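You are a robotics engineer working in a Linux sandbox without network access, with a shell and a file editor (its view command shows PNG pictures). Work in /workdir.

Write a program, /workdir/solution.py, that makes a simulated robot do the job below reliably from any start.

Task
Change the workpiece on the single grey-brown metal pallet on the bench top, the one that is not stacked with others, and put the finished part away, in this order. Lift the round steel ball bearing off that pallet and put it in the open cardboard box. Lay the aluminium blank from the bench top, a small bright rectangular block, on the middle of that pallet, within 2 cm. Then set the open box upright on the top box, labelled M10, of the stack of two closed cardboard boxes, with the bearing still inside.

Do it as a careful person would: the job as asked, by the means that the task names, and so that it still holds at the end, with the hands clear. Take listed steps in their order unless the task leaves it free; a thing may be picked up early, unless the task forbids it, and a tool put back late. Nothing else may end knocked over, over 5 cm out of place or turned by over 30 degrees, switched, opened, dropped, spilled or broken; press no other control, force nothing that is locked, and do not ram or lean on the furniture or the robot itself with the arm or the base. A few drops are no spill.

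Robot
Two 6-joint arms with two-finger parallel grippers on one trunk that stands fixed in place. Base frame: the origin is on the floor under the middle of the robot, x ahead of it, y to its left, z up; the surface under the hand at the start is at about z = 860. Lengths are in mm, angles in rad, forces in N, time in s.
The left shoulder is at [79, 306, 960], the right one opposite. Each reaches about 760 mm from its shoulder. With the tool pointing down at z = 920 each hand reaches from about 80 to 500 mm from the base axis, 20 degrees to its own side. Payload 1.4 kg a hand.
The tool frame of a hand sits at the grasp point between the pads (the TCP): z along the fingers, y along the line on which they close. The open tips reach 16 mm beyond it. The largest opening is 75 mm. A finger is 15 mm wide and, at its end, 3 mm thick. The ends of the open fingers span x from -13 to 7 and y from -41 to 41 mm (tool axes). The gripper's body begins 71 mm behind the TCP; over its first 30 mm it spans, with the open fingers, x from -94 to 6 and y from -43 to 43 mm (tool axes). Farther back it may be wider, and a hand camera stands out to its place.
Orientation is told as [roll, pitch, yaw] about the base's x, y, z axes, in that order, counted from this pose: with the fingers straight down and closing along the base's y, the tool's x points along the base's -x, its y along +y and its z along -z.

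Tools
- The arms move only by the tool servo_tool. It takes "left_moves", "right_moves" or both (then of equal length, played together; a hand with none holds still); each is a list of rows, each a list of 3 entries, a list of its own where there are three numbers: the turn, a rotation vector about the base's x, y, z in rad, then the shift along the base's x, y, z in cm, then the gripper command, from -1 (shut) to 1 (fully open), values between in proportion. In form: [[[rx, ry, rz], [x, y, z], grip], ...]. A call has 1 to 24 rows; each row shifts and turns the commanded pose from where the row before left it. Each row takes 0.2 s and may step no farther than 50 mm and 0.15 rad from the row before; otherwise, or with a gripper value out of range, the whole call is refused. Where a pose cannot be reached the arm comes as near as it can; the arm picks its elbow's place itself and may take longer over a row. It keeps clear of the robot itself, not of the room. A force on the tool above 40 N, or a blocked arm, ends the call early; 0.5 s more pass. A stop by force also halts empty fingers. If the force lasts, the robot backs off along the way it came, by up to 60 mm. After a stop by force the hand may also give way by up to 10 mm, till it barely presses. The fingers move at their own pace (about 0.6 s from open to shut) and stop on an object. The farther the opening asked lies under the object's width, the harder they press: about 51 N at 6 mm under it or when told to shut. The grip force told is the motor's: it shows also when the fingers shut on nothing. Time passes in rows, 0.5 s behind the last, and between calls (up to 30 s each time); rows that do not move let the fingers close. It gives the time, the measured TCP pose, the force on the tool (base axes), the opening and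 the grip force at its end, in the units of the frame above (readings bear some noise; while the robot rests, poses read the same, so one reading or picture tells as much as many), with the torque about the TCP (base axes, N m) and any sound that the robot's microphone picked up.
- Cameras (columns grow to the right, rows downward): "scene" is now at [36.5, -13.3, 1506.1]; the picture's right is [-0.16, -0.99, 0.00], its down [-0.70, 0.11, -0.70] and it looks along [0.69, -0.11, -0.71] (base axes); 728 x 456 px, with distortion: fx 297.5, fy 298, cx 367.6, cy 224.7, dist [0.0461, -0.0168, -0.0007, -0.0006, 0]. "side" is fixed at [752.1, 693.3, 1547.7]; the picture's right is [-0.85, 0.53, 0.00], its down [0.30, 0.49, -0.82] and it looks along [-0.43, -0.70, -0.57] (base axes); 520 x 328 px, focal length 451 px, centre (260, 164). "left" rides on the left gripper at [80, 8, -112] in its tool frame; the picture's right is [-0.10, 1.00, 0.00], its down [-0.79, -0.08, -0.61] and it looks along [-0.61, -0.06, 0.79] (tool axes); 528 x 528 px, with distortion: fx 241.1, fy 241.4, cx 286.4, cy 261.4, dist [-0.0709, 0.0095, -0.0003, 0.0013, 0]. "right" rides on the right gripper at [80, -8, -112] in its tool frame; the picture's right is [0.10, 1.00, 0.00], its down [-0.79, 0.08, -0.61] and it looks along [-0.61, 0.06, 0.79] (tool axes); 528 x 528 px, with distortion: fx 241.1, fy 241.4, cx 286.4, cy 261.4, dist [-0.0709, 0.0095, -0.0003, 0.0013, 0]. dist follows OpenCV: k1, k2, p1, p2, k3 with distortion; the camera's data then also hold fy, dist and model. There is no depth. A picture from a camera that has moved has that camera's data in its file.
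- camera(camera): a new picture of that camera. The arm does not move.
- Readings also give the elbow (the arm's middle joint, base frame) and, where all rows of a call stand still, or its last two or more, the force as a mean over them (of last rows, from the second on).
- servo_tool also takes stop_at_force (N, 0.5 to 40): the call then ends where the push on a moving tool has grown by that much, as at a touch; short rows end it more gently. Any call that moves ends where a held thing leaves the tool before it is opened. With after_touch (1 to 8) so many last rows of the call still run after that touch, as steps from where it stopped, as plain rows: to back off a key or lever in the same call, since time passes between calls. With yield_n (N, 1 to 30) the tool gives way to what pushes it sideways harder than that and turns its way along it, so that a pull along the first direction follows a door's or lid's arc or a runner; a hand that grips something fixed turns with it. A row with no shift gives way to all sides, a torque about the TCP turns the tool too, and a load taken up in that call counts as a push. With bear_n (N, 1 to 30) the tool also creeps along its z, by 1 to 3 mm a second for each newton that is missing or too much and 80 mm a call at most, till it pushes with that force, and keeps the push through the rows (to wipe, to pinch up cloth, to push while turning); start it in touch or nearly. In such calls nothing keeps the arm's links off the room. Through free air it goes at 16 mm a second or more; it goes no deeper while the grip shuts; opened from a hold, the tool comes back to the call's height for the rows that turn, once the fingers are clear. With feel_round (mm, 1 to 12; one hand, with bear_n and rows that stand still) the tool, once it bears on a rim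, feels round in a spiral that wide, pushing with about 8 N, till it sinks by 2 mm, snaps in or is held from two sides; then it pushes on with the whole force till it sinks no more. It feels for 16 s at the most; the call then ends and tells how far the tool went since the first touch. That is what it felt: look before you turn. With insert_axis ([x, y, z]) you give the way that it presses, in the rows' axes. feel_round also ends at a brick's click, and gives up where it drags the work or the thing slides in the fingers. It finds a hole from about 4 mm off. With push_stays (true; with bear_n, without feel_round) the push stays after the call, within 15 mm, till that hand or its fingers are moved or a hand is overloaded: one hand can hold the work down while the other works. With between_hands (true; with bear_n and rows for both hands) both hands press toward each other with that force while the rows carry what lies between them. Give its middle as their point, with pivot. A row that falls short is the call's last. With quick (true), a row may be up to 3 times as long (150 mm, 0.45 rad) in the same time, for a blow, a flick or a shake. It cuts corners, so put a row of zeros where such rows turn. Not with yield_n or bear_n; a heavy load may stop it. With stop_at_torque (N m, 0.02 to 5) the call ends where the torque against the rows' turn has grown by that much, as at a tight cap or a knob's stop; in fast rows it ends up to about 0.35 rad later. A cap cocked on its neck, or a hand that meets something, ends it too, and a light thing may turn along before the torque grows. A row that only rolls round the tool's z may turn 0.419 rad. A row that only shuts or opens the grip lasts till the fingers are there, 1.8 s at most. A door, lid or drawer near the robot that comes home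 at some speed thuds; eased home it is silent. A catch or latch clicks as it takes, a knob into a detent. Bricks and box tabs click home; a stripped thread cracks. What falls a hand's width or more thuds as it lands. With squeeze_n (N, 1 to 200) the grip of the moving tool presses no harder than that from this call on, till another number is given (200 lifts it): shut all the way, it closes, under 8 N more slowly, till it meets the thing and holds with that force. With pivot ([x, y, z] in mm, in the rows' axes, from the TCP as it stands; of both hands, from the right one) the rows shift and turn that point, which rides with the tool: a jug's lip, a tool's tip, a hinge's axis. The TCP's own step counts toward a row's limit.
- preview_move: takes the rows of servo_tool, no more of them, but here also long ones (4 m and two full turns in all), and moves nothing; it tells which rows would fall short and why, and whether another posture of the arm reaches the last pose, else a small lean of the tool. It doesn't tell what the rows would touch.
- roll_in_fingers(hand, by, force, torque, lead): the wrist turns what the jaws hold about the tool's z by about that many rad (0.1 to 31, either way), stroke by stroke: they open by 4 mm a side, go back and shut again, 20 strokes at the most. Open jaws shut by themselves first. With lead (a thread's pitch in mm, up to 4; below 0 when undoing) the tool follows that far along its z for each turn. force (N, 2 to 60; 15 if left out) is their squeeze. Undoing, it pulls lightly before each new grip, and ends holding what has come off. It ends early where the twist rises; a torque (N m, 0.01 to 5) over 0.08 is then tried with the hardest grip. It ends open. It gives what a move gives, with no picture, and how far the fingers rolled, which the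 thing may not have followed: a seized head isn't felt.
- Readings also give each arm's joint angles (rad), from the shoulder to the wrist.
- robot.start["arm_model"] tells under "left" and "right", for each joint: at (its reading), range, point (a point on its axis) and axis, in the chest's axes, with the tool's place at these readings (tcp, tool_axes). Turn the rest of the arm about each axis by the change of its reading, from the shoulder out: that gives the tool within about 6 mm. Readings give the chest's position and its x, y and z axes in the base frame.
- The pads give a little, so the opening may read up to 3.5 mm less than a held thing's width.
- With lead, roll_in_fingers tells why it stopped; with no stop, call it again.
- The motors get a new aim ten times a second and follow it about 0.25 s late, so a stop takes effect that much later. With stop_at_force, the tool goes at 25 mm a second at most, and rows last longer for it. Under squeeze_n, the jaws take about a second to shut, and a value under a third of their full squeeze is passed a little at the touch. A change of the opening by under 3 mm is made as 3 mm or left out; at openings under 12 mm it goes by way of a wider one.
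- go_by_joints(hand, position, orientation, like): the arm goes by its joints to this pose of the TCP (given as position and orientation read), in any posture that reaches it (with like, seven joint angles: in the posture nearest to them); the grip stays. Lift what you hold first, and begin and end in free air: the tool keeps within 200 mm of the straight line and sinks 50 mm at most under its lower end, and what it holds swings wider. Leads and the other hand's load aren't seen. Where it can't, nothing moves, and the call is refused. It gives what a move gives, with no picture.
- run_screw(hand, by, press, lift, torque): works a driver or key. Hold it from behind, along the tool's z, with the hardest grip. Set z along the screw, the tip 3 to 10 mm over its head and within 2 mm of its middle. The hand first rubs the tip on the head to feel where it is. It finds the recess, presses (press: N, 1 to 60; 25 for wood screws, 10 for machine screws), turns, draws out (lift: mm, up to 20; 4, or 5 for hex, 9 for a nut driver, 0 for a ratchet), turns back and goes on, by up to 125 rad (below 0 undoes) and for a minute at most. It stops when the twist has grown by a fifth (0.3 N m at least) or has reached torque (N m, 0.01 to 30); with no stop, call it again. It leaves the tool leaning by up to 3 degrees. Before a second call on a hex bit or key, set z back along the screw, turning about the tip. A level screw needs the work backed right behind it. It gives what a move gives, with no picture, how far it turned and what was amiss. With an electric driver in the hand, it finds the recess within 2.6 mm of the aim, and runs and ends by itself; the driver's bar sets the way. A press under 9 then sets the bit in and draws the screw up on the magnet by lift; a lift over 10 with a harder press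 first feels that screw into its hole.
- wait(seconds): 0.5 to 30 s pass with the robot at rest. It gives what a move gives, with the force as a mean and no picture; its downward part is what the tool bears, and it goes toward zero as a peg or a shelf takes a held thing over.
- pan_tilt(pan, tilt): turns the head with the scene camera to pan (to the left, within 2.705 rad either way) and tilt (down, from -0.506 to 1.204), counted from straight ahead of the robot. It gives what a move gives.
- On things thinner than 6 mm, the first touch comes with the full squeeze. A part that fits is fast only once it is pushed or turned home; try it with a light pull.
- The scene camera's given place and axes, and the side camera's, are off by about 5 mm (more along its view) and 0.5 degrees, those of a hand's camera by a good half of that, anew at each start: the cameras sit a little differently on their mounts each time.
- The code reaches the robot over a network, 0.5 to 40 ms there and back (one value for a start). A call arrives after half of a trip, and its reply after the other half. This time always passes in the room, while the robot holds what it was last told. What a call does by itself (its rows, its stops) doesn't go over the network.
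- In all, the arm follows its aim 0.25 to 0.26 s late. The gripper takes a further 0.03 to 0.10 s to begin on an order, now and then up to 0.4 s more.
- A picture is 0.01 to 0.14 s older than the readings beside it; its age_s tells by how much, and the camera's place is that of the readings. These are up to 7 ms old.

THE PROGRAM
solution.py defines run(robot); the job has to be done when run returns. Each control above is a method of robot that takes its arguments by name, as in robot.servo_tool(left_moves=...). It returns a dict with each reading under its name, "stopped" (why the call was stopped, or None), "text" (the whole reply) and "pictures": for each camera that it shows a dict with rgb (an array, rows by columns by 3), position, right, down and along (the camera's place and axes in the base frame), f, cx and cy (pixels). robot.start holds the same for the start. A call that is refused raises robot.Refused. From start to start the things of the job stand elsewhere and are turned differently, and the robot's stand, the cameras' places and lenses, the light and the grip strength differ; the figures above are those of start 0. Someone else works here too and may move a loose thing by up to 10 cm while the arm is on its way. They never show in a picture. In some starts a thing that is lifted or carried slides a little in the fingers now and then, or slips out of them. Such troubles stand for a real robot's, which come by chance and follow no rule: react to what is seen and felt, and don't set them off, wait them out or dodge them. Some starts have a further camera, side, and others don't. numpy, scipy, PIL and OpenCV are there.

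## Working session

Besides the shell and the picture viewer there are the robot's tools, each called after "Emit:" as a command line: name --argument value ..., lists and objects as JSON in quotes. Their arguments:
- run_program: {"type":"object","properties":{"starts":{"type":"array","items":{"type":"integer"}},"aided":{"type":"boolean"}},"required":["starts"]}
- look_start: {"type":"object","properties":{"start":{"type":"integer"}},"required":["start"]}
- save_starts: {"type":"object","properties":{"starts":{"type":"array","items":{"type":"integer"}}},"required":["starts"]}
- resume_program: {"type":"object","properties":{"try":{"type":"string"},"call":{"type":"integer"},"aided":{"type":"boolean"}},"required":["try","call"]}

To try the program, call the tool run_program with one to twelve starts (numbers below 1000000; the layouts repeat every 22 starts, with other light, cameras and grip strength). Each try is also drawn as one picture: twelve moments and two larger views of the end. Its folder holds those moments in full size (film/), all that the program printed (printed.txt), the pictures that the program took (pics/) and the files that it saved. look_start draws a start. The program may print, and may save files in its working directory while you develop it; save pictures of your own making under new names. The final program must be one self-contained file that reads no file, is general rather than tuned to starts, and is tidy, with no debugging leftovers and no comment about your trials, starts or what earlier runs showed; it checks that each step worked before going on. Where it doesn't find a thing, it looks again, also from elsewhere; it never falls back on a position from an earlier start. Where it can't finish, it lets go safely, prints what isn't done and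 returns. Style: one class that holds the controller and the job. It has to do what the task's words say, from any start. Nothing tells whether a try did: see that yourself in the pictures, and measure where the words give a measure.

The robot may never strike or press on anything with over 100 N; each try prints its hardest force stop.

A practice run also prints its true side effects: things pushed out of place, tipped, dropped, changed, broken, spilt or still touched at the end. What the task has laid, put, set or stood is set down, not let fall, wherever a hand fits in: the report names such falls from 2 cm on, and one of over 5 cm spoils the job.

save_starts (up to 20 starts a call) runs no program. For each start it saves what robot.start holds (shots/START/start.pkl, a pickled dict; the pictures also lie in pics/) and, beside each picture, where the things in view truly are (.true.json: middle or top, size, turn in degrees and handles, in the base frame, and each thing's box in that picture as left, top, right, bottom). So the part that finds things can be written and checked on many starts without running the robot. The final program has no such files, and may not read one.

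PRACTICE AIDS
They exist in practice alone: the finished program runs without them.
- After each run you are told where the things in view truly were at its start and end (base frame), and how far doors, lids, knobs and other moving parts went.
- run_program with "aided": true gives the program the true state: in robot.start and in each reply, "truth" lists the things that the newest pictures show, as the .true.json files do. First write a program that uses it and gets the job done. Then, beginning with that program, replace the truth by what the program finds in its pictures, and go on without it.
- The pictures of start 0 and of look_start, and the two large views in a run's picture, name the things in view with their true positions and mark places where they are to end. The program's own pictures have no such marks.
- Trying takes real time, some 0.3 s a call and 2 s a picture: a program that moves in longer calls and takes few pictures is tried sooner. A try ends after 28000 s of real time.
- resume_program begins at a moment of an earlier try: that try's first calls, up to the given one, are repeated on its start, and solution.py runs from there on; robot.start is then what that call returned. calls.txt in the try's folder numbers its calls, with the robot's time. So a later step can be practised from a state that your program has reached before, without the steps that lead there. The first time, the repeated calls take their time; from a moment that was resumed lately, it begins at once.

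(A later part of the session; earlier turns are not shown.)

```bash
cd /workdir; ls; ls dev runs; wc -l dev/*.py; cat dev/build.sh
```

```text
dev
kin0.py
lib0.py
mont.py
nt.sh
pics
runs
shots
solution.py
start0
v
dev:
base.py
build.sh
cal0.py
dev_tail.py
ex1.py
ex2.py
ex3.py
f0.py
final.py
fit0.py
g0.py
p1_head.py
p2_see.py
p3_plan.py
p4_look.py
p5_job.py
rp.py
t_chart.py
t_e.py
t_find.py
t_fric.py
t_hand.py
t_hold.py
t_j.py
t_lay.py
t_plan.py
t_s.py
t_survey.py
vis0.py

runs:
003_start0
004_start0
005_start0
006_start1
006_start12
006_start13
006_start15
006_start19
006_start2
006_start21
006_start4
006_start5
006_start9
007_start0
008_start1
008_start13
008_start15
008_start19
    49 dev/base.py
    24 dev/cal0.py
    93 dev/dev_tail.py
    32 dev/ex1.py
    20 dev/ex2.py
    24 dev/ex3.py
    25 dev/f0.py
  1459 dev/final.py
    87 dev/fit0.py
    20 dev/g0.py
   319 dev/p1_head.py
   370 dev/p2_see.py
   303 dev/p3_plan.py
   229 dev/p4_look.py
   238 dev/p5_job.py
    33 dev/rp.py
    15 dev/t_chart.py
     6 dev/t_e.py
    23 dev/t_find.py
    25 dev/t_fric.py
    32 dev/t_hand.py
    12 dev/t_hold.py
     8 dev/t_j.py
    14 dev/t_lay.py
    33 dev/t_plan.py
     8 dev/t_s.py
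    10 dev/t_survey.py
    21 dev/vis0.py
  3532 total
#!/bin/bash
cd /workdir/dev
cat p1_head.py p2_see.py p3_plan.py p4_look.py p5_job.py > final.py
if [ "$1" = final ]; then cp final.py ../solution.py; else cat final.py dev_tail.py > ../solution.py; fi
python -c "import ast;ast.parse(open('../solution.py').read())" && wc -l ../solution.py
```

```bash
cd /workdir/dev; cat p1_head.py p2_see.py
```

```text
"""Change the workpiece on the single pallet and put the finished part away.

The head camera finds the things; the hand cameras refine their places and, in the
same filter, the errors of the arms and of the camera mounts.  Every move is checked
against a model of the arm and the things, and every step is checked in a picture.
Lengths are in mm, angles in rad, poses are 4 x 4 matrices in the base frame.
"""
from types import SimpleNamespace

import cv2
import numpy as np
from scipy import ndimage
from scipy.spatial.transform import Rotation

DEG = np.pi / 180
BENCH = 860.0
BEARING_STEP, BLANK_STEP, BOX_STEP = "bearing into the box", "blank onto the pallet", "box onto the stack"
SIDES = {"left": 1, "right": -1}
FULL_OPENING = 75.0
FINGERS_DOWN = np.diag([-1.0, 1.0, -1.0])

# Arm: base turn, shoulder, elbow, wrist pitch, wrist yaw, roll.
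UPPER_ARM, FOREARM, WRIST = 264.0, np.array([245.0, 0.0, 60.0]), 74.0
WRIST_TO_TCP = np.array([44.0, 0.0, 166.3])
HAND_CAMERA = np.array([80.0, 0.0, -112.0])
JOINT_LOW = np.array([-2.5, -1.5, 0.55, -1.53, -1.53, -2.05])
JOINT_HIGH = np.array([2.5, 2.05, 3.0, 1.53, 1.53, 2.05])
JOINT_WEIGHT = np.array([1, 1, 0.5, 1, 1, 1])

# Cross sections of the hand in tool axes: z, x from, x to, and thickness or half width.
FINGER = [(16, -5, 5, 3), (0, -18, 5, 8), (-20, -34, 5, 15), (-42, -62, 5, 25),
          (-55, -95, 5, 37), (-71, -95, 5, 37)]
PALM = [(-71, -94, 6, 45), (-101, -94, 6, 45), (-102, -74, -14, 30), (-150, -74, -14, 30)]
# Outline of a finger as its own camera sees it: x, distance from the pad, z.
FINGER_INNER = [(0, 0, 16.4), (-16, 0, 1.4), (-27, 0, -13.6), (-40.5, 0, -33.6)]
FINGER_OUTER = [(3, 5.5, 12.4), (3, 8.5, -3.6), (3, 15.6, -23.6), (3, 24, -43.6)]

# Length, width and height of the things; their frames lie in the middle of their foot.
SIZES = {"top box": (200, 130, 70), "lower box": (200, 130, 70), "box": (200, 160, 80),
         "pallet": (215, 200, 32), "blank": (60, 40, 20), "bearing": (52, 52, 15)}
WALL = 4.0
PALLET_CHAMFER = 21.0
SEAL_RADII = (16.5, 22.3)

# Grasps: the lowest corner of a fingertip and the spot that pinches small things, in tool axes.
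TIP, PINCH = np.array([4.0, 0.0, 16.0]), np.array([-3.0, 0.0, 8.0])
TIP_GAP = {"bearing": 2.5, "blank": 4.0}
GRIP_DEPTH = 26.0
WALL_OPENING = 44.0
CARRY_GAP = 30.0


def turn(axis, angle):
    """Rotation matrices about axis 0, 1 or 2 for an angle or an array of angles."""
    angle = np.asarray(angle, float)
    i, j = (axis + 1) % 3, (axis + 2) % 3
    out = np.zeros(angle.shape + (3, 3))
    out[..., axis, axis] = 1
    out[..., i, i] = out[..., j, j] = np.cos(angle)
    out[..., j, i] = np.sin(angle)
    out[..., i, j] = -np.sin(angle)
    return out


def pose(place=(0, 0, 0), axes=np.eye(3)):
    place, axes = np.asarray(place, float), np.asarray(axes, float)
    out = np.zeros(np.broadcast_shapes(place.shape[:-1], axes.shape[:-2]) + (4, 4))
    out[..., :3, :3], out[..., :3, 3], out[..., 3, 3] = axes, place, 1
    return out


def tool_axes(heading, tilt):
    """Axes of a tool that closes level and leans by tilt from straight down toward heading."""
    return turn(2, heading) @ turn(1, -np.asarray(tilt)) @ FINGERS_DOWN


def nudged(frame, step):
    """The frame shifted by step[:3] and turned about its origin by step[3:]."""
    return pose(frame[:3, 3] + step[:3], Rotation.from_rotvec(step[3:]).as_matrix() @ frame[:3, :3])


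def difference(start, end):
    """The step that nudges start to end."""
    spin = Rotation.from_matrix(end[:3, :3] @ start[:3, :3].T).as_rotvec()
    return np.r_[end[:3, 3] - start[:3, 3], spin]


def near(first, second, shift, spin):
    step = difference(first, second)
    return np.linalg.norm(step[:3]) < shift and np.linalg.norm(step[3:]) < spin


def raised(frame, height):
    return pose(np.multiply.outer(height, (0, 0, 1))) @ frame


def backed_off(tool, up, back=0.0, lean=0.0):
    """Tool poses lifted by up, drawn back against their heading and leaning further by lean."""
    ahead = np.cross(tool[..., :3, 1], (0, 0, 1))
    place = tool[..., :3, 3] + np.multiply.outer(up, (0, 0, 1)) - np.asarray(back)[..., None] * ahead
    return pose(place, tool[..., :3, :3] @ turn(1, -np.asarray(lean)))


def tilt_of(frame):
    """The angle between a frame's z and the vertical, up or down."""
    return np.arccos(np.minimum(np.abs(frame[..., 2, 2]), 1))


def yaw_of(frame):
    return np.arctan2(frame[..., 1, 0], frame[..., 0, 0])


def outward(frame, points):
    """Points given in the frame, in the base frame."""
    return np.asarray(points, float) @ np.swapaxes(frame[..., :3, :3], -1, -2) + frame[..., None, :3, 3]


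def inward(frame, points):
    """Points given in the base frame, in the frame."""
    return (np.asarray(points, float) - frame[..., None, :3, 3]) @ frame[..., :3, :3]


def unit(vectors):
    return vectors / np.maximum(np.linalg.norm(vectors, axis=-1, keepdims=True), 1e-9)


def arm_base(hand):
    return np.array([60.0, 300.0 * SIDES[hand], 960.0])


def forward(hand, joints):
    """Elbow frame, wrist pitch joint, wrist frame and tool pose at these joint angles."""
    swing, shoulder, elbow, pitch, yaw, roll = np.moveaxis(joints, -1, 0)
    plane = turn(2, swing)
    at_elbow = arm_base(hand) + plane @ [20, 0, 0] + plane @ turn(1, shoulder) @ [0, 0, UPPER_ARM]
    forearm = plane @ turn(1, shoulder + elbow - np.pi / 2)
    at_pitch = at_elbow + forearm @ FOREARM
    link = plane @ turn(1, shoulder + elbow + pitch - np.pi)
    at_wrist = at_pitch + link @ [0, 0, -WRIST]
    axes = link @ turn(0, yaw) @ turn(2, roll) @ FINGERS_DOWN
    return pose(at_elbow, forearm), at_pitch, pose(at_wrist, link), pose(at_wrist + axes @ WRIST_TO_TCP, axes)


def inverse(hand, tool):
    """Joint angles for tool poses; out of reach, the elbow angle falls under its range."""
    x, y, z = np.moveaxis(tool[..., :3, 3] - tool[..., :3, :3] @ WRIST_TO_TCP - arm_base(hand), -1, 0)
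    swing = np.arctan2(y, x)
    rest = turn(2, -swing) @ tool[..., :3, :3] @ FINGERS_DOWN
    lean = np.arctan2(rest[..., 0, 2], rest[..., 2, 2])
    out, up = np.hypot(x, y) - 20 + WRIST * np.sin(lean), z + WRIST * np.cos(lean)
    lower = np.linalg.norm(FOREARM)
    cosine = (out ** 2 + up ** 2 - UPPER_ARM ** 2 - lower ** 2) / (2 * UPPER_ARM * lower)
    bend = np.arccos(np.clip(cosine, -1, 1))
    shoulder = np.arctan2(out, up) - np.arctan2(lower * np.sin(bend), UPPER_ARM + lower * np.cos(bend))
    elbow = bend + np.arctan2(FOREARM[2], FOREARM[0])
    return np.stack([swing, shoulder, elbow, np.pi + lean - shoulder - elbow,
                     np.arcsin(np.clip(-rest[..., 1, 2], -1, 1)),
                     np.arctan2(rest[..., 1, 0], rest[..., 1, 1])], -1)


def rectangle(length, width):
    return np.array([(1, 1), (-1, 1), (-1, -1), (1, -1)]) * (length / 2, width / 2)


def circle(radius, count=24):
    angles = np.arange(count) * 2 * np.pi / count
    return radius * np.c_[np.cos(angles), np.sin(angles)]


def outline(name):
    """Corners of a thing as seen from above, counter-clockwise."""
    length, width, _ = SIZES[name]
    if name == "bearing":
        return circle(length / 2)
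    if name == "pallet":
        cut = 2 * PALLET_CHAMFER
        corners = np.r_[rectangle(length - cut, width), rectangle(length, width - cut)]
        return corners[np.argsort(np.arctan2(corners[:, 1], corners[:, 0]))]
    return rectangle(length, width)


def at_height(corners, z):
    return np.c_[corners, np.full(len(corners), float(z))]


def ring(corners, z):
    points = at_height(corners, z)
    return list(zip(points, np.roll(points, -1, 0)))


def posts(corners, low, high):
    return list(zip(at_height(corners, low), at_height(corners, high)))


def edge_samples(lines, spacing, dark_side=None):
    """Rows of point, piece of edge and, where known, the direction to the edge's dark side."""
    rows = []
    for start, end in np.array(lines, float):
        count = max(1, round(np.linalg.norm(end - start) / spacing))
        for share in (np.arange(count) + 0.5) / count:
            point = start + share * (end - start)
            rows.append([point, (end - start) / count, dark_side(point) if dark_side else np.zeros(3)])
    return np.array(rows)


def model_edges(name):
    length, width, height = SIZES[name]
    corners = outline(name)
    if name == "bearing":
        inner, outer = (ring(circle(radius), height) for radius in SEAL_RADII)
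        return np.r_[edge_samples(inner, 9, lambda p: unit(p * (1, 1, 0))),
                     edge_samples(outer, 9, lambda p: unit(p * (-1, -1, 0)))]
    lines = ring(corners, height)
    if name != "pallet":
        lines += ring(corners, 0) + posts(corners, 0, height)
    if name == "box":
        inside = rectangle(length - 2 * WALL, width - 2 * WALL)
        lines += ring(inside, height) + ring(inside, WALL) + posts(inside, WALL, height)
    return edge_samples(lines, 3 if name == "blank" else 7)


def finger_edges(opening):
    rows = []
    for side in (-1, 1):
        for line, inside in ((FINGER_INNER, (0, side, 0)), (FINGER_OUTER, (0, -side, 0))):
            points = (np.array(line, float) + (0, opening / 2, 0)) * (1, side, 1)
            rows.append(edge_samples(list(zip(points, points[1:])), 2.5, lambda _, way=inside: way))
    return np.concatenate(rows)


def model_blocks(name):
    """The thing as blocks: rows of middle and half size."""
    x, y, z = np.array(SIZES[name]) / 2
    w = WALL / 2
    if name == "box":
        return np.array([[(0, 0, w), (x, y, w)]] + [[(s * (x - w), 0, z), (w, y, z)] for s in (-1, 1)]
                        + [[(0, s * (y - w), z), (x, w, z)] for s in (-1, 1)])
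    if name == "pallet":
        return np.array([[(0, 0, z), (x - PALLET_CHAMFER, y, z)], [(0, 0, z), (x, y - PALLET_CHAMFER, z)]])
    return np.array([[(0, 0, z), (x, y, z)]])


def hand_sections(opening):
    """The two fingers and the palm, each as a stack of four-cornered cross sections."""
    def section(z, x0, x1, y0, y1):
        return [(x0, y0, z), (x1, y0, z), (x1, y1, z), (x0, y1, z)]
    fingers = [[section(z, x0, x1, side * opening / 2, side * (opening / 2 + thick))
                for z, x0, x1, thick in FINGER] for side in (-1, 1)]
    palm = [section(z, x0, x1, -half, half) for z, x0, x1, half in PALM]
    return [np.array(part, float) for part in fingers + [palm]]


def hand_points(opening):
    """Points all over the fingers and the palm, in tool axes."""
    points = []
    for part in hand_sections(opening):
        for near, far in zip(part, part[1:]):
            for share in np.linspace(0, 1, int(np.abs(far - near).max() / 16) + 1, endpoint=False):
                corners = near + share * (far - near)
                points += [corners, edge_samples(list(zip(corners, np.roll(corners, 1, 0))), 22)[:, 0]]
    return np.concatenate(points)


def body_points(name):
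    """Points on the foot and top outlines of a thing."""
    corners = outline(name)
    lines = ring(corners, 0) + ring(corners, SIZES[name][2])
    return np.r_[np.array(lines)[:, 0], edge_samples(lines, 16)[:, 0]]


def distance_to(name, frame, points):
    """Distance of points from a thing; negative inside it."""
    local = (points - frame[:3, 3]) @ frame[:3, :3]
    nearest = np.inf
    for middle, half in BLOCKS[name]:
        beyond = np.abs(local - middle) - half
        nearest = np.minimum(nearest, np.linalg.norm(np.maximum(beyond, 0), axis=-1) + np.minimum(beyond.max(-1), 0))
    return nearest


def line(start, end, count):
    """Poses on the straight way from start to end, both included."""
    step = difference(start, end)
    share = np.linspace(0, 1, count)[:, None]
    return pose(start[:3, 3] + share * step[:3], Rotation.from_rotvec(share * step[3:]).as_matrix() @ start[:3, :3])


def combinations(*choices):
    return [grid.ravel() for grid in np.meshgrid(*choices, indexing="ij")]


EDGES = {name: model_edges(name) for name in SIZES}
BLOCKS = {name: model_blocks(name) for name in SIZES}
BODIES = {name: body_points(name) for name in SIZES}

# The filter's state, six numbers to a slot, and how well each is known at first.
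SLOTS = ["scene mount"] + [f"{hand} {part}" for hand in SIDES for part in ("joints", "drift", "mount")] + list(SIZES)
SLOT = {name: slice(6 * i, 6 * i + 6) for i, name in enumerate(SLOTS)}
FIRST_SPREAD = {"scene mount": (5, 5, 8, 0.6 * DEG, 0.6 * DEG, 0.6 * DEG),
                "joints": np.array([0.7, 0.7, 1.0, 2.5, 2.5, 2.0]) * DEG,
                "drift": (5, 5, 7, 0.4 * DEG, 0.4 * DEG, 0.4 * DEG),
                "mount": (3, 3, 4, 0.35 * DEG, 0.35 * DEG, 0.35 * DEG)}

DRIFT = (2, 2, 2, 0.4 * DEG, 0.4 * DEG, 0.4 * DEG)
RESTLESS = (1.5, 1.5, 0, 0, 0, 0.7 * DEG)
SLIDE = (7, 1.5, 7, 2.5 * DEG, 5 * DEG, 2.5 * DEG)

# Finding: the middle and size of the searched area, and how well a thing has to suit a picture.
WORK_AREA = (600, 0), (720, 1240)
GOOD_FIT = 0.55
LEAST_WORTH = {"top box": 1.6, "box": 1.6, "pallet": 1.5, "blank": 1.55, "bearing": 1.3}
HEAD_VIEWS = [(0.0, 0.9), (-0.35, 0.75), (0.35, 0.75)]

# Moving: mm to a row, and where the hands wait and look out.
ROUNDS = 14
SLOW, STEADY, BRISK = 12.0, 22.0, 40.0
PARKS = {hand: pose((210, 490 * side, 1080), tool_axes(50 * DEG * side, 20 * DEG)) for hand, side in SIDES.items()}
LOOKOUTS = {"left": pose((330, 200, 1130), tool_axes(-25 * DEG, 35 * DEG)),
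            "right": pose((330, -200, 1100), tool_axes(25 * DEG, 30 * DEG))}

class Setback(Exception):
    """A step did not go as planned."""


class PalletChange:
    """The controller and the job."""

    def __init__(self, robot):
        self.robot = robot
        self.readings = dict(robot.start)
        self.random = np.random.default_rng(0)
        self.things = {}
        self.held = {hand: None for hand in SIDES}
        self.opening = {hand: FULL_OPENING for hand in SIDES}
        self.way_out = {hand: [] for hand in SIDES}
        self.gauged = set()
        self.shifts = 0
        self.view = self.chart = None
        self.errors = {name: np.zeros(6) for name in SLOTS if name not in SIZES}
        self.covariance = np.eye(6 * len(SLOTS))
        for name in self.errors:
            self.forget(name, FIRST_SPREAD.get(name, FIRST_SPREAD[name.split()[1]]))

    # ------------------------------------------------------------------ what is known

    def forget(self, name, spread):
        """Cut a slot of the state loose from the others and give it this uncertainty."""
        slot = SLOT[name]
        self.covariance[slot, :] = self.covariance[:, slot] = 0
        self.covariance[slot, slot] = np.diag(np.square(spread))

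    def loosen(self, name, spread):
        self.covariance[SLOT[name], SLOT[name]] += np.diag(np.square(spread))

    def suppose(self, name, frame, shift=12.0, spin=6 * DEG):
        """Take a thing to rest level at about this pose."""
        self.things[name] = pose(frame[:3, 3], turn(2, yaw_of(frame)))
        self.forget(name, (shift, shift, 0.4, 0.1 * DEG, 0.1 * DEG, 0.1 * DEG if name == "bearing" else spin))

< truncated lines 360-454 >
...eye, corners).astype(np.int32)
                        cv2.fillConvexPoly(mask, cv2.convexHull(pixels), 1)
            if hand != view.camera:
                middles, radii = self.arm_balls(hand, tool)
                for pixel, local, radius in zip(self.project(view, eye, middles), inward(eye, middles), radii):
                    if local[2] > max(2 * radius, 0.5 * np.hypot(*local[:2])):
                        cv2.circle(mask, (int(pixel[0]), int(pixel[1])), int(view.focal[0] * radius / local[2]), 1, -1)
        return cv2.dilate(mask, np.ones((9, 9), np.uint8)) > 0

    def arm_balls(self, hand, tool):
        """Balls that enclose the arm, the wrist and the hand camera, at these tool poses."""
        elbow, _, wrist, _ = forward(hand, self.joints_for(hand, tool))
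        upper_arm = arm_base(hand) + np.linspace(0, 1, 6)[:, None] * (elbow[..., None, :3, 3] - arm_base(hand))
        forearm = outward(elbow, [(x, 0, FOREARM[2] - 10) for x in np.linspace(0, FOREARM[0], 6)])
        linkage = np.concatenate([upper_arm, forearm, outward(wrist, [(0, 0, 0), (0, 0, 37), (65, 0, 15)])], -2)
        camera = outward(tool, [(x, 8 * SIDES[hand] * x / 84, -119) for x in (0, 15, 30, 45, 60, 84)])
        radii = [40, 40, 40, 40, 45, 60] + [55, 42, 36, 34, 34, 48] + [34, 38, 48] + [8] * 5 + [17]
        return np.concatenate([linkage + self.errors[hand + " drift"][:3], camera], -2), np.array(radii, float)

    # ------------------------------------------------------------------ fitting models to a picture

    @staticmethod
    def hidden(points, eye, frames):
        """Which points lie behind a thing as seen from the camera."""
        behind = np.zeros(len(points), bool)
        for name, frame in frames.items():
            local = inward(frame, points)
            way = inward(frame, eye[None, :3, 3]) - local
            way[np.abs(way) < 1e-6] = 1e-6
            for middle, half in BLOCKS.get(name, ()):
                a, b = (middle - half + 0.3 - local) / way, (middle + half - 0.3 - local) / way
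                behind |= np.maximum(np.minimum(a, b).max(1), 0) < np.minimum(np.maximum(a, b).min(1), 1)
        return behind

    def visible_edges(self, view, eye, frames, names):
        """The edge samples of these models that the camera can see, with their owners' numbers."""
        samples, owners = [], []
        for number, name in enumerate(names):
            rows = finger_edges(self.readings[view.camera + "_gripper_width"]) if name == "fingers" else EDGES[name]
            rows = rows @ frames[name][:3, :3].T
            rows[:, 0] += frames[name][:3, 3]
            local = inward(eye, rows[:, 0])
            pixels = self.project(view, eye, rows[:, 0])
            shown = (local[:, 2] > 20) & (np.hypot(local[:, 0], local[:, 1]) < 1.6 * local[:, 2])
            shown &= np.all((pixels > 4) & (pixels < np.array(view.covered.shape[::-1]) - 5), 1)
            if name != "fingers":
                shown[shown] = ~view.covered[pixels[shown, 1].astype(int), pixels[shown, 0].astype(int)]
            shown[shown] = ~self.hidden(rows[shown, 0], eye, frames)
            samples.append(rows[shown])
            owners.append(np.full(shown.sum(), number))
        return np.concatenate(samples), np.concatenate(owners)

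    def match_edges(self, view, eye, samples, reach):
        """Search across each edge sample, up to reach pixels, for the edge in the picture."""
        points = samples[:, 0]
        pixels = self.project(view, eye, points)
        piece = (self.project(view, eye, points + 0.01 * samples[:, 1]) - pixels) * 100
        along = unit(piece)
        across = along[:, ::-1] * (-1, 1)
        darker = np.sign(((self.project(view, eye, points + 0.01 * samples[:, 2]) - pixels) * across).sum(1))
        offsets = np.arange(-reach - 1, reach + 1.1, 0.5)
        profile = 0
        for aside in (-1.5, 0, 1.5):
            grid = ((pixels + aside * along)[:, None] + offsets[:, None] * across[:, None]).astype(np.float32)
            profile = profile + cv2.remap(view.tones, grid, None, cv2.INTER_LINEAR, borderMode=cv2.BORDER_REPLICATE) / 3
        slope, offsets = profile[:, 2:] - profile[:, :-2], offsets[1:-1]
        strength = np.where(darker[:, None] == 0, np.linalg.norm(slope, axis=2), -darker[:, None] * slope[..., 0])
        before, here, after = strength[:, :-2], strength[:, 1:-1], strength[:, 2:]
        faint = max(0.015, 1.6 * view.grain)
        clarity = np.where((here >= before) & (here >= after) & (here > faint), here / (np.abs(here) + 3 * faint), 0)
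        best = np.arange(len(points)), (clarity * np.exp(-0.5 * (offsets[1:-1] / reach) ** 2)).argmax(1)
        curve = np.minimum(before[best] - 2 * here[best] + after[best], -1e-6)
        miss = offsets[1:-1][best[1]] + np.clip(0.25 * (before[best] - after[best]) / curve, -0.25, 0.25)
        pull = np.stack([((self.project(view, eye, points + step) - pixels) * across).sum(1) / 0.01
                         for step in 0.01 * np.eye(3)], 1)
        return SimpleNamespace(miss=miss, clarity=clarity[best], pull=pull,
                               length=np.linalg.norm(piece, axis=1))

    def refine(self, view, names, frames, certainty, steps, reach):
        """Move the camera and the named models from these steps on till their edges fit."""
        for reach in [r for r in (24, 16, 10, 6, 4, 3, 3) if r <= max(reach, 4)] + [0]:
            moved = {**self.things, **{name: nudged(frame, step)
                                       for name, frame, step in zip(names, frames[1:], steps.reshape(-1, 6)[1:])}}
            eye = nudged(frames[0], steps[:6])
            samples, owners = self.visible_edges(view, eye, moved, names)
            if len(samples) < 8:
                return None
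            match = self.match_edges(view, eye, samples, reach or 3)
            tolerance = 0.6 + 0.3 * np.linalg.norm(match.pull, axis=1)
            if not reach:
                break
            effect = np.zeros((len(samples), len(steps)))
            effect[:, :6] = -np.c_[match.pull, np.cross(samples[:, 0] - eye[:3, 3], match.pull)]
            for number, name in enumerate(names):
                own = owners == number
                lever = samples[own, 0] - moved[name][:3, 3]
                effect[own, 6 * number + 6:6 * number + 12] = np.c_[match.pull[own], np.cross(lever, match.pull[own])]
            scale = np.maximum(tolerance, reach / 5)
            change = np.zeros(len(steps))
            for _ in range(6):
                weight = match.clarity * np.minimum(match.length / 8, 1) / (scale ** 2 + (match.miss - effect @ change) ** 2)
                information = effect.T @ (effect * weight[:, None]) + certainty
                change = np.linalg.solve(information, effect.T @ (weight * match.miss) - certainty @ steps)
            steps = steps + change
        fits = (match.clarity > 0) * np.exp(-0.5 * (match.miss / (1.3 * tolerance)) ** 2)
        length = np.bincount(owners, match.length, len(names))
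        share = np.bincount(owners, match.length * fits, len(names)) / np.maximum(length, 1)
        merit = (np.minimum(match.length / 8, 1) * fits * (0.5 + match.clarity)).sum() - 0.5 * steps @ certainty @ steps
        return SimpleNamespace(steps=steps, information=information, merit=merit,
                               share=dict(zip(names, share)), length=dict(zip(names, length)))

    def fit(self, view, names):
        """The best fit of the named things to a picture, given what is known so far."""
        def own_frames(errors):
            tool = [self.true_pose(view.camera, errors=errors)] if view.camera in SIDES else []
            return [self.camera_pose(view, errors)] + tool

        frames = own_frames(self.errors)
        link = np.r_[self.sensitivity(own_frames, view.camera), np.zeros((6 * len(names), len(self.covariance)))]
        for name in names:
            link[6 * len(frames):6 * len(frames) + 6, SLOT[name]] = np.eye(6)
            frames.append(self.things[name])
        names = ["fingers"] * (view.camera in SIDES) + list(names)
        prior = link @ self.covariance @ link.T
        prior += np.diag(np.tile([0.3 ** 2] * 3 + [(0.03 * DEG) ** 2] * 3, len(frames)))
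        certainty = np.linalg.inv(prior)

        guesses = self.random.standard_normal((24, len(prior))) @ np.linalg.cholesky(prior).T
        guesses[0] = 0
        doubt = self.pixel_doubt(view, names, frames, guesses)
        tries = [self.refine(view, names, frames, certainty, guess, (2 + number % 2) * doubt)
                 for number, guess in enumerate(guesses[:int(np.clip(1.5 * doubt, 3, 24))])]
        best = max((found for found in tries if found), key=lambda found: found.merit, default=None)
        if best:
            best.gain, best.prior = self.covariance @ link.T @ certainty, prior
        return best

    def pixel_doubt(self, view, names, frames, guesses):
        """By how many pixels the least certain model in view may be off."""
        samples, owners = self.visible_edges(view, frames[0], {**self.things, **dict(zip(names, frames[1:]))}, names)
        doubt = 2.0
        for number in set(owners):
            frame = frames[number + 1]
            local = inward(frame, samples[owners == number, 0])
            pixels = [self.project(view, nudged(frames[0], guess[0]), outward(nudged(frame, guess[number + 1]), local))
                      for guess in guesses.reshape(len(guesses), -1, 6)]
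            doubt = max(doubt, np.median(np.linalg.norm(np.std(pixels, 0), axis=1)))
        return doubt

    def accept(self, found):
        """Take a fit into the state."""
        change = found.gain @ found.steps
        self.covariance -= found.gain @ (found.prior - np.linalg.inv(found.information)) @ found.gain.T
        self.covariance = (self.covariance + self.covariance.T) / 2
        for name in self.errors:
            self.errors[name] = self.errors[name] + change[SLOT[name]]
        for name in self.things:
            self.things[name] = nudged(self.things[name], change[SLOT[name]])

    # ------------------------------------------------------------------ finding things from the head

    def top_view(self, view, height, region, scale):
        """A region of the picture as seen from straight above on the plane at this height."""
        x, y = (centre + np.arange(-span / 2, span / 2, scale) for centre, span in zip(*region))
        points = np.stack([*np.meshgrid(x, y, indexing="ij"), np.full((len(x), len(y)), float(height))], -1)
        grid = self.project(view, self.camera_pose(view), points).astype(np.float32)
        tones = cv2.remap(view.tones, grid, None, cv2.INTER_LINEAR, borderMode=cv2.BORDER_REPLICATE)
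        shown = cv2.remap((~view.covered).astype(np.uint8), grid, None, cv2.INTER_NEAREST) > 0
        return SimpleNamespace(points=points, light=tones[..., 0], warmth=tones[..., 1], shown=shown, scale=scale)

    def bench_tone(self, view):
        """Lightness and warmth of the bare bench top."""
        top = self.top_view(view, BENCH, ((600, 0), (360, 700)), 5)
        shown = top.shown | (top.shown.sum() < 50)
        light, warmth = top.light[shown], top.warmth[shown]
        cool = (warmth <= np.percentile(warmth, 60)) & (light >= np.percentile(light, 30))
        return np.median(light[cool]), np.median(warmth[cool])

    def candidates(self, view, name, foot, region, count=4):
        """The likeliest poses of a thing that stands at the height foot, by outline and colour."""
        top = self.top_view(view, foot + SIZES[name][2], region, 1.5 if name in ("blank", "bearing") else 3.0)
        light, warmth = self.bench_tone(view)
        light, warmth = top.light - light, top.warmth - warmth
        reach = int(np.hypot(*SIZES[name][:2]) / 2 / top.scale) + 6
        if name == "bearing":
            scores = [self.ring_score(top, reach)]
        else:
            colour = {"pallet": np.clip(np.minimum(warmth - 0.1, 0.7 - warmth) / 0.08, -1, 1),
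                      "blank": np.clip(np.minimum(light / 0.15, (0.3 - warmth) / 0.1), -1, 1)
                      }.get(name, np.clip((warmth - 0.6) / 0.1, -1, 1))
            scores = self.outline_scores(top, name, reach, (colour * top.shown).astype(np.float32))
        score, angle = np.max(scores, 0), np.argmax(scores, 0) * np.pi / len(scores)
        found = []
        for _ in range(count):
            row, column = np.unravel_index(score.argmax(), score.shape)
            found.append((score[row, column], pose((*top.points[row, column, :2], foot), turn(2, angle[row, column]))))
            cv2.circle(score, (int(column), int(row)), int(20 / top.scale), -9, -1)
        return found

    @staticmethod
    def outline_scores(top, name, reach, colour):
        """For each turn of a thing, how well its outline and colour suit each place of a top view."""
        gx, gy = (np.dstack([cv2.Sobel(tone, cv2.CV_32F, dx, 1 - dx) for tone in (top.light, top.warmth)]) / 8
                  for dx in (0, 1))
        power = (gx ** 2 + gy ** 2).sum(2) + (0.012 * top.scale) ** 2
        lines = [cv2.GaussianBlur(part.sum(2) / power * top.shown, (0, 0), 1.0) for part in (gx ** 2 - gy ** 2, 2 * gx * gy)]
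        rim = edge_samples(ring(outline(name), 0), top.scale / 2)
        scores = []
        for angle in np.arange(0, 180, 4) * DEG:
            points, pieces = rim[:, 0] @ turn(2, angle).T, rim[:, 1] @ turn(2, angle).T
            cells = np.round(points[:, :2] / top.scale).astype(int) + reach
            double = 2 * np.arctan2(pieces[:, 1], pieces[:, 0]) + np.pi
            kernels = np.zeros((3, 2 * reach + 1, 2 * reach + 1), np.float32)
            np.add.at(kernels[0], tuple(cells.T), np.cos(double) / len(cells))
            np.add.at(kernels[1], tuple(cells.T), np.sin(double) / len(cells))
            cv2.fillConvexPoly(kernels[2], cv2.convexHull(cells[:, ::-1].astype(np.int32)), 1)
            around = cv2.dilate(kernels[2], np.ones((9, 9), np.uint8)) - kernels[2]
            kernels[2] = 0.3 * kernels[2] / kernels[2].sum() - 0.15 * around / around.sum()
            scores.append(sum(cv2.filter2D(image, -1, kernel) for image, kernel in zip(lines + [colour], kernels)))
        return scores

    @staticmethod
    def ring_score(top, reach):
        """How much each place of a top view looks like the middle of the bearing's dark seal."""
        x, y = np.mgrid[-reach:reach + 1, -reach:reach + 1] * top.scale
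        radius, sector = np.hypot(x, y), np.floor(np.arctan2(y, x) / (np.pi / 4)) % 8
        inner, outer = SEAL_RADII

        def band(middle, part):
            kernel = (np.exp(-0.5 * ((radius - middle) / 1.0) ** 2) * (sector == part)).astype(np.float32)
            return cv2.filter2D(top.light, -1, kernel / kernel.sum())
        dips = []
        for part in range(8):
            seal = band((inner + outer) / 2, part)
            dips += [band(inner - 2.5, part) - seal, band(outer + 2.5, part) - seal]
        return np.mean(np.clip(np.array(dips) / 0.12, -1, 1), 0) * top.shown
```

```bash
cd /workdir/dev; cat p3_plan.py
```

```text
    # ------------------------------------------------------------------ planning

    def joint_margin(self, hand, tools):
        """How far the joints stay from their limits and the arm from full stretch."""
        joints = self.joints_for(hand, tools) - self.errors[hand + " joints"]
        return np.minimum((joints - JOINT_LOW) * JOINT_WEIGHT, JOINT_HIGH - joints).min(-1)

    def clearance(self, hand, tools, opening, things, floor=None):
        """The least distance of hand and arm from the things; the fingers may come down on floor."""
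        points = outward(tools, hand_points(opening))
        if floor is not None:
            points[..., 2] = np.maximum(points[..., 2], floor + 18)
        middles, radii = self.arm_balls(hand, tools)
        points = np.concatenate([points, middles], -2)
        nearest = points[..., 2] - BENCH
        for name, frame in things.items():
            nearest = np.minimum(nearest, distance_to(name, frame, points))
        return (nearest - np.r_[np.zeros(points.shape[-2] - len(radii)), radii]).min(-1)

    def easiest(self, hand, options, cost, opening, things, floor=None):
        """Of options, each a run of tool poses, the best one's number and its ease (1 is ample, 0 none)."""
        ease = np.minimum(self.joint_margin(hand, options).min(1) / 0.18, 1)
        order = np.argsort(cost - ease)
        order = order[ease[order] > 0]
        best, best_ease, best_worth = None, -1.0, -np.inf
        for first in range(0, min(len(order), 240), 16):
            batch = order[first:first + 16]
            if ease[batch[0]] - cost[batch[0]] <= best_worth:
                break
            room = self.clearance(hand, options[batch], opening, things, floor).min(1)
            for number, value in zip(batch, np.minimum(ease[batch], (room - 3) / 14)):
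                if value > 0 and value - cost[number] > best_worth:
                    best, best_ease, best_worth = number, value, value - cost[number]
        return best, best_ease

    @staticmethod
    def without(things, *names):
        return {name: frame for name, frame in things.items() if name not in names}

    def plan_pick(self, hand, name, things, tilt_wanted):
        """How to take the bearing or the blank with the fingertips: a pose above it and one at it."""
        thing = things[name]
        headings = np.arange(0, 360, 10) * DEG if name == "bearing" else yaw_of(thing) + np.arange(4) * np.pi / 2
        heading, tilt, lean = combinations(headings, np.arange(0, 46, 4) * DEG, np.array([0, 8, 16]) * DEG)
        axes = tool_axes(heading, tilt)
        place = thing[:3, 3] - axes @ PINCH
        place[:, 2] = thing[2, 3] + TIP_GAP[name] - (axes @ TIP)[:, 2]
        at = pose(place, axes)
        above = backed_off(at, 70.0, 15.0, lean)
        lengthwise = (name == "blank") & (np.abs(np.sin(heading - yaw_of(thing))) > 0.5)
        cost = (0.9 * np.abs(tilt - tilt_wanted) + 0.3 * lean + 0.45 * lengthwise
                + 0.08 * np.abs(inverse(hand, at)[:, 5]))
        best = SimpleNamespace(ease=-1.0, worth=-np.inf)
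        for wide in set(lengthwise):
            chosen = np.flatnonzero(lengthwise == wide)
            width = SIZES[name][0 if wide else 1]
            opening = min(width + 24, FULL_OPENING)
            options = np.stack([above, backed_off(at, 35.0, 7.0, lean / 2), at], 1)[chosen]
            number, ease = self.easiest(hand, options, cost[chosen], opening, self.without(things, name), thing[2, 3])
            if number is not None and ease - cost[chosen[number]] > best.worth:
                k = chosen[number]
                best = SimpleNamespace(above=above[k], at=at[k], width=width, opening=opening, tilt=tilt[k],
                                       ease=ease, worth=ease - cost[k])
        return best

    def plan_lay(self, hand, name, things, spots, spot_cost, rise, grip=None):
        """How to lay a small thing on one of the spots; grip is its pose in the tool, if held already."""
        tilts = np.arange(0, 42, 4) * DEG
        if grip is not None:
            level = np.arctan2(-grip[0, 2], -grip[2, 2])
            tilts = level + np.arange(-24, 25, 4) * DEG
            tilts = tilts[tilts > -10 * DEG]
        toward = spots[0] - arm_base(hand)
        headings = np.arctan2(toward[1], toward[0]) + np.arange(-96, 97, 8) * DEG
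        spot, heading, tilt, lean = combinations(np.arange(len(spots)), headings, tilts, np.array([0, 8, 16]) * DEG)
        axes = tool_axes(heading, tilt)
        middle, lowest = PINCH, TIP[None]
        if grip is not None:
            middle = outward(grip, [(0, 0, SIZES[name][2] / 2)])[0]
            lowest = np.r_[lowest, outward(grip, BODIES[name])]
        place = spots[spot] - axes @ middle
        place[:, 2] = spots[spot, 2] - (axes @ lowest.T)[:, 2].min(1)
        at = pose(place, axes)
        above = backed_off(at, rise, 0.0, lean)
        cost = spot_cost[spot] + 0.3 * lean + 0.08 * np.abs(inverse(hand, at)[:, 5])
        cost += 0.4 * np.abs(tilt - 22 * DEG) if grip is None else 1.5 * np.abs(tilt - level)
        options = np.stack([above, backed_off(at, rise / 2, 0.0, lean / 2), at], 1)
        k, ease = self.easiest(hand, options, cost, SIZES[name][1] + 10, self.without(things, name), spots[0, 2])
        if k is None:
            return SimpleNamespace(ease=-1.0)
        return SimpleNamespace(above=above[k], at=at[k], tilt=tilt[k], ease=ease)

    def plan_into_box(self, hand, things, grip=None):
        x, y = combinations(np.arange(-36, 37, 12), np.arange(-24, 25, 12))
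        spots = outward(things["box"], np.c_[x, y, np.full(len(x), WALL)])
        return self.plan_lay(hand, "bearing", things, spots, np.hypot(x, y) / 200, SIZES["box"][2] + 18.0, grip)

    def plan_onto_pallet(self, hand, things, grip=None):
        spots = outward(things["pallet"], [(0, 0, SIZES["pallet"][2])])
        return self.plan_lay(hand, "blank", self.without(things, "bearing"), spots, np.zeros(1), 35.0, grip)

    def plan_aside(self, hand, things, grip=None):
        """How to lay the blank on bare bench top, well away from the gap between the pallet and the stack."""
        x, y = combinations(np.arange(300, 701, 20), np.arange(-600, 201, 20))
        spots = np.c_[x, y, np.full(len(x), BENCH)]
        from_gap = np.linalg.norm((spots - (things["pallet"] + things["lower box"])[:3, 3] / 2), axis=1)
        free = (self.bench_margin(spots) > 60) & (from_gap > 280)
        for name, frame in self.without(things, "blank").items():
            free &= distance_to(name, frame, spots) > 75
        cost = np.linalg.norm(spots - things["blank"][:3, 3], axis=1)[free] / 500
        nearest = np.argsort(cost)[:8]
        if not len(nearest):
            return SimpleNamespace(ease=-1.0)
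        return self.plan_lay(hand, "blank", things, spots[free][nearest], cost[nearest], 60.0, grip)

    def plan_bearing(self, things):
        """The way the right hand takes the bearing into the box."""
        drop = self.plan_into_box("right", things)
        if drop.ease <= 0:
            return drop
        pick = self.plan_pick("right", "bearing", things, drop.tilt)
        pick.ease = min(pick.ease, drop.ease)
        return pick

    def plan_blank(self, things, planner=None):
        """The way the right hand takes the blank onto the pallet, or to where another planner lays it."""
        lay = (planner or self.plan_onto_pallet)("right", things)
        return self.plan_pick("right", "blank", things, lay.tilt) if lay.ease > 0 else lay

    @staticmethod
    def wall_grips(offsets, depths):
        """Tool poses in the box's frame that pinch a wall, leaning along it, and how awkward each is."""
        length, width, height = SIZES["box"]
        quarter, side, offset, depth, tilt = combinations(np.arange(4), (-1, 1), offsets, depths, np.arange(16, 69, 4) * DEG)
        across = np.where(quarter % 2, length, width) / 2 - WALL / 2
        along = np.where(quarter % 2, width, length) / 2
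        place = np.einsum("nij,jn->ni", turn(2, quarter * np.pi / 2), [offset * along, side * across, height - depth])
        cost = 0.12 * (quarter % 2) + 0.6 * np.abs(offset) + 0.015 * (GRIP_DEPTH - depth) + 0.4 * np.maximum(tilt - 36 * DEG, 0)
        return pose(place, tool_axes(quarter * np.pi / 2, tilt)), cost

    def plan_grips(self, hand, things, offsets=(0.0,), depths=(GRIP_DEPTH,)):
        """The wall grips with which a hand can take the box where it stands, the best first."""
        grips, cost = self.wall_grips(offsets, depths)
        at = things["box"] @ grips
        picks = np.stack([backed_off(at, 62.0, 35.0), backed_off(at, 30.0, 15.0), raised(at, 20.0), at], 1)
        ease = np.minimum(self.joint_margin(hand, picks).min(1) / 0.18, 1)
        for k in np.flatnonzero(ease > 0):
            room = self.clearance(hand, picks[k], WALL_OPENING, self.without(things, "bearing")).min()
            ease[k] = min(ease[k], (room - 3) / 14)
        return [SimpleNamespace(hand=hand, grip=grips[k], ease=ease[k], cost=cost[k])
                for k in np.argsort(cost - ease) if ease[k] > 0]

    def plan_box(self, takes, things, goals, goal_cost):
        """By which of these ways to take the box it is best set at one of the goals."""
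        best = SimpleNamespace(ease=-1.0, worth=-np.inf)
        for take in takes:
            if take.ease - take.cost > best.worth:
                goal, ease = self.plan_set(take.hand, things, goals, goal_cost, take.grip)
                ease = min(ease, take.ease)
                if goal is not None and ease - take.cost - goal_cost[goal] > best.worth:
                    best = SimpleNamespace(hand=take.hand, grip=take.grip, goal=goals[goal], ease=ease,
                                           worth=ease - take.cost - goal_cost[goal])
        return best

    def plan_set(self, hand, things, goals, goal_cost, grip):
        """At which of the goals the box, held so, is set down and left most easily."""
        at = goals @ grip
        over = raised(at, CARRY_GAP if goals[0, 2, 3] > BENCH + 20 else 15.0)
        options = np.stack([backed_off(at, 50.0, 45.0), over, at], 1)
        return self.easiest(hand, options, goal_cost, WALL_OPENING, self.without(things, "box", "bearing"))

    @staticmethod
    def stack_goals(things):
        """Poses of the box on the top box; square on it is best."""
        angle = np.arange(0, 360, 7.5) * DEG
        goals = things["top box"] @ pose((0, 0, SIZES["top box"][2]), turn(2, angle))
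        return goals, 0.25 * np.abs(np.sin(angle))

    def plan_stacking(self, things):
        return self.plan_box(self.plan_grips("left", things), things, *self.stack_goals(things))

    def free_places(self, things):
        """Poses of the box on bare bench top, well off the other things."""
        x, y, angle = combinations(np.arange(400, 701, 12), np.arange(-150, 201, 12), np.arange(0, 180, 15) * DEG)
        places = pose(np.c_[x, y, np.full(len(x), BENCH)], turn(2, angle))
        x, y = combinations(np.linspace(-0.5, 0.5, 11), np.linspace(-0.5, 0.5, 9))
        foot = outward(places, np.c_[x * SIZES["box"][0], y * SIZES["box"][1], np.full(len(x), 8.0)])
        free = self.bench_margin(foot).min(1) > 12
        for name, frame in self.without(things, "box", *self.contents()).items():
            level = foot[free] * (1, 1, 0) + (0, 0, frame[2, 3] + 5)
            free[free] = distance_to(name, frame, level).min(1) > 22
        return places[free]

    def ease_of(self, things, steps, floor=0.0):
        """The ease of the hardest of these steps; anything under floor is as good as none."""
        planners = {BEARING_STEP: self.plan_bearing, BLANK_STEP: self.plan_blank, BOX_STEP: self.plan_stacking}
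        ease = 1.0
        for step in steps:
            if ease > floor:
                ease = min(ease, planners[step](things).ease)
        return max(ease, 0.0)

    def plan_shift(self, things, steps, at_least):
        """How to move the box to a place on the bench where these steps have at least this ease."""
        places = self.free_places(things)
        takes = {hand: self.plan_grips(hand, things, (0.0, -0.25, -0.45, -0.65), (GRIP_DEPTH, 14.0))[:24] for hand in SIDES}
        right, left = (places[:, :2, 3] - arm_base(hand)[:2] for hand in ("right", "left"))
        askew = np.abs(np.sin(yaw_of(places) - np.arctan2(left[:, 1], left[:, 0])))
        guess = (np.maximum(np.linalg.norm(right, axis=1) - 535, 0) / 50 + np.maximum(np.linalg.norm(left, axis=1) - 600, 0) / 80
                 + 0.25 * askew + np.linalg.norm(places[:, :3, 3] - things["box"][:3, 3], axis=1) / 600)
        best, best_worth = None, at_least
        for number in range(min(len(places), 60)):
            k = guess.argmin()
            close = np.linalg.norm(places[:, :3, 3] - places[k, :3, 3], axis=1) < 25
            guess[close] += 0.25 * np.cos(yaw_of(places[close]) - yaw_of(places[k])) ** 2
            guess[k] = np.inf
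            there = self.ease_of({**things, "box": places[k]}, steps, best_worth)
            if there <= best_worth:
                continue
            goals = places[k] @ pose((0, 0, 0), turn(2, [0, np.pi]))
            swing = 0.1 * (1 - np.cos(yaw_of(goals) - yaw_of(things["box"])))
            for hand in SIDES:
                plan = self.plan_box(takes[hand], things, goals, swing)
                plan.worth = min(there, 0.5 * plan.worth + 0.65, plan.ease + 0.2)
                if plan.ease > 0.1 and plan.worth > best_worth and self.carry_way(hand, things, plan.grip, plan.goal):
                    best, best_worth = plan, plan.worth
            if best_worth > 0.95 - number / 150:
                break
        return best

    def carry_way(self, hand, things, grip, goal):
        """Tool poses that take the box, upright, from where it is to just over the goal; None if there are none."""
        start, others = things["box"], self.without(things, "box", *self.contents())
        home = unit((arm_base(hand) - start[:3, 3]) * (1, 1, 0))
        aside = np.cross(home, (0, 0, 1))
        best, best_worth = None, 0.0
        for gap in (CARRY_GAP,) if goal[2, 3] > BENCH + 20 else (20.0, 60.0):
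            end = raised(goal, gap)
            first = raised(start, max(BENCH + 20 - start[2, 3], 0))
            for share, nearer, across in zip(*combinations((0, 1, 2, 4), (0, 30, 60, 100, 150), (0, -30, 30, -60, 60))):
                via = line(first, end, 5)[share]
                via[:3, 3] += nearer * home + across * aside
                via[2, 3] = max(end[2, 3], first[2, 3])
                cost = gap / 200 + (nearer + abs(across)) / 1000
                if 1 - cost <= best_worth:
                    continue
                boxes = np.r_[line(first, via, 8), line(via, end, 8)]
                ease = min(self.joint_margin(hand, boxes @ grip).min() / 0.12, 1)
                if ease - cost <= best_worth:
                    continue
                points = outward(boxes, BODIES["box"])
                rooms = np.min([distance_to(name, frame, points).min(1) for name, frame in others.items()], 0)
                rooms = np.minimum(rooms, self.clearance(hand, boxes @ grip, WALL, others))
                ease = min(ease, 1 - self.lack_of_room(boxes, rooms, 28.0) / 30)
                if rooms.min() > min(rooms[0] - 1, 4) and ease - cost > best_worth:
                    best, best_worth = [first @ grip, via @ grip, end @ grip], ease - cost
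        return best

    @staticmethod
    def lack_of_room(way, rooms, ample):
        """By how much a way stays nearer to things than ample, though it has left its ends."""
        from_ends = np.linalg.norm(way[:, None, :3, 3] - way[[0, -1], :3, 3], axis=2)
        return (np.minimum((rooms[[0, -1]] + 0.15 * from_ends).min(1), ample) - rooms).max()

    def plan_peer(self, hand, spot):
        """A tool pose from which the hand's camera looks down on a spot as steeply as it can."""
        toward = spot[:3, 3] - arm_base(hand)
        distance, tilt = combinations(np.arange(220, 401, 30.0), np.arange(16, 49, 4) * DEG)
        axes = tool_axes(np.arctan2(toward[1], toward[0]), tilt)
        tools = pose(spot[:3, 3] - distance[:, None] * axes[:, :, 2] - axes @ HAND_CAMERA, axes)
        number, _ = self.easiest(hand, tools[:, None], 2 * tilt, FULL_OPENING, self.things)
        return LOOKOUTS[hand] if number is None else tools[number]

    def route(self, hand, goal):
        """Tool poses along a way by the joints to the goal that keeps off the things."""
        start = self.true_pose(hand)
        a, b = inverse(hand, start), inverse(hand, goal)
        held = self.held[hand]
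        things = self.without(self.things, held.name) if held else self.things
        lifted = [backed_off(line(start, goal, 5)[k], up, back, lean * DEG)
                  for up in (25.0, 60.0, 110.0, 170.0) for k in (0, 1, 2, 3, 4)
                  for back, lean in ((0.0, 0), (30.0, 10), (80.0, 20))]
        vias = np.r_[[(a + b) / 2], inverse(hand, np.array(lifted))[self.joint_margin(hand, np.array(lifted)) > 0.03]]
        share = np.linspace(0, 1, 12)[:, None]
        ways = forward(hand, np.concatenate([a + share * (vias - a)[:, None],
                                             vias[:, None] + share[1:] * (b - vias)[:, None]], 1))[3]
        lengths = np.linalg.norm(np.diff(ways[..., :3, 3], axis=1), axis=2).sum(1)
        best, best_lack = None, np.inf
        for way in ways[np.argsort(lengths)]:
            rooms = self.clearance(hand, way, self.width(hand), things)
            if held:
                points = outward(way @ held.grip, BODIES[held.name])
                for name, frame in things.items():
                    rooms = np.minimum(rooms, distance_to(name, frame, points).min(1))
            lack = self.lack_of_room(way, rooms, 22.0 if held else 40.0)
            if not held:
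                lack = max(lack, self.lack_of_room(way, (way[:, 2, 3] - BENCH) / 2, 65.0) * 2 - 10)
            if lack < best_lack:
                best, best_lack = way, lack
            if lack < 3:
                break
        return list(best[1:-1]) + [goal]
```

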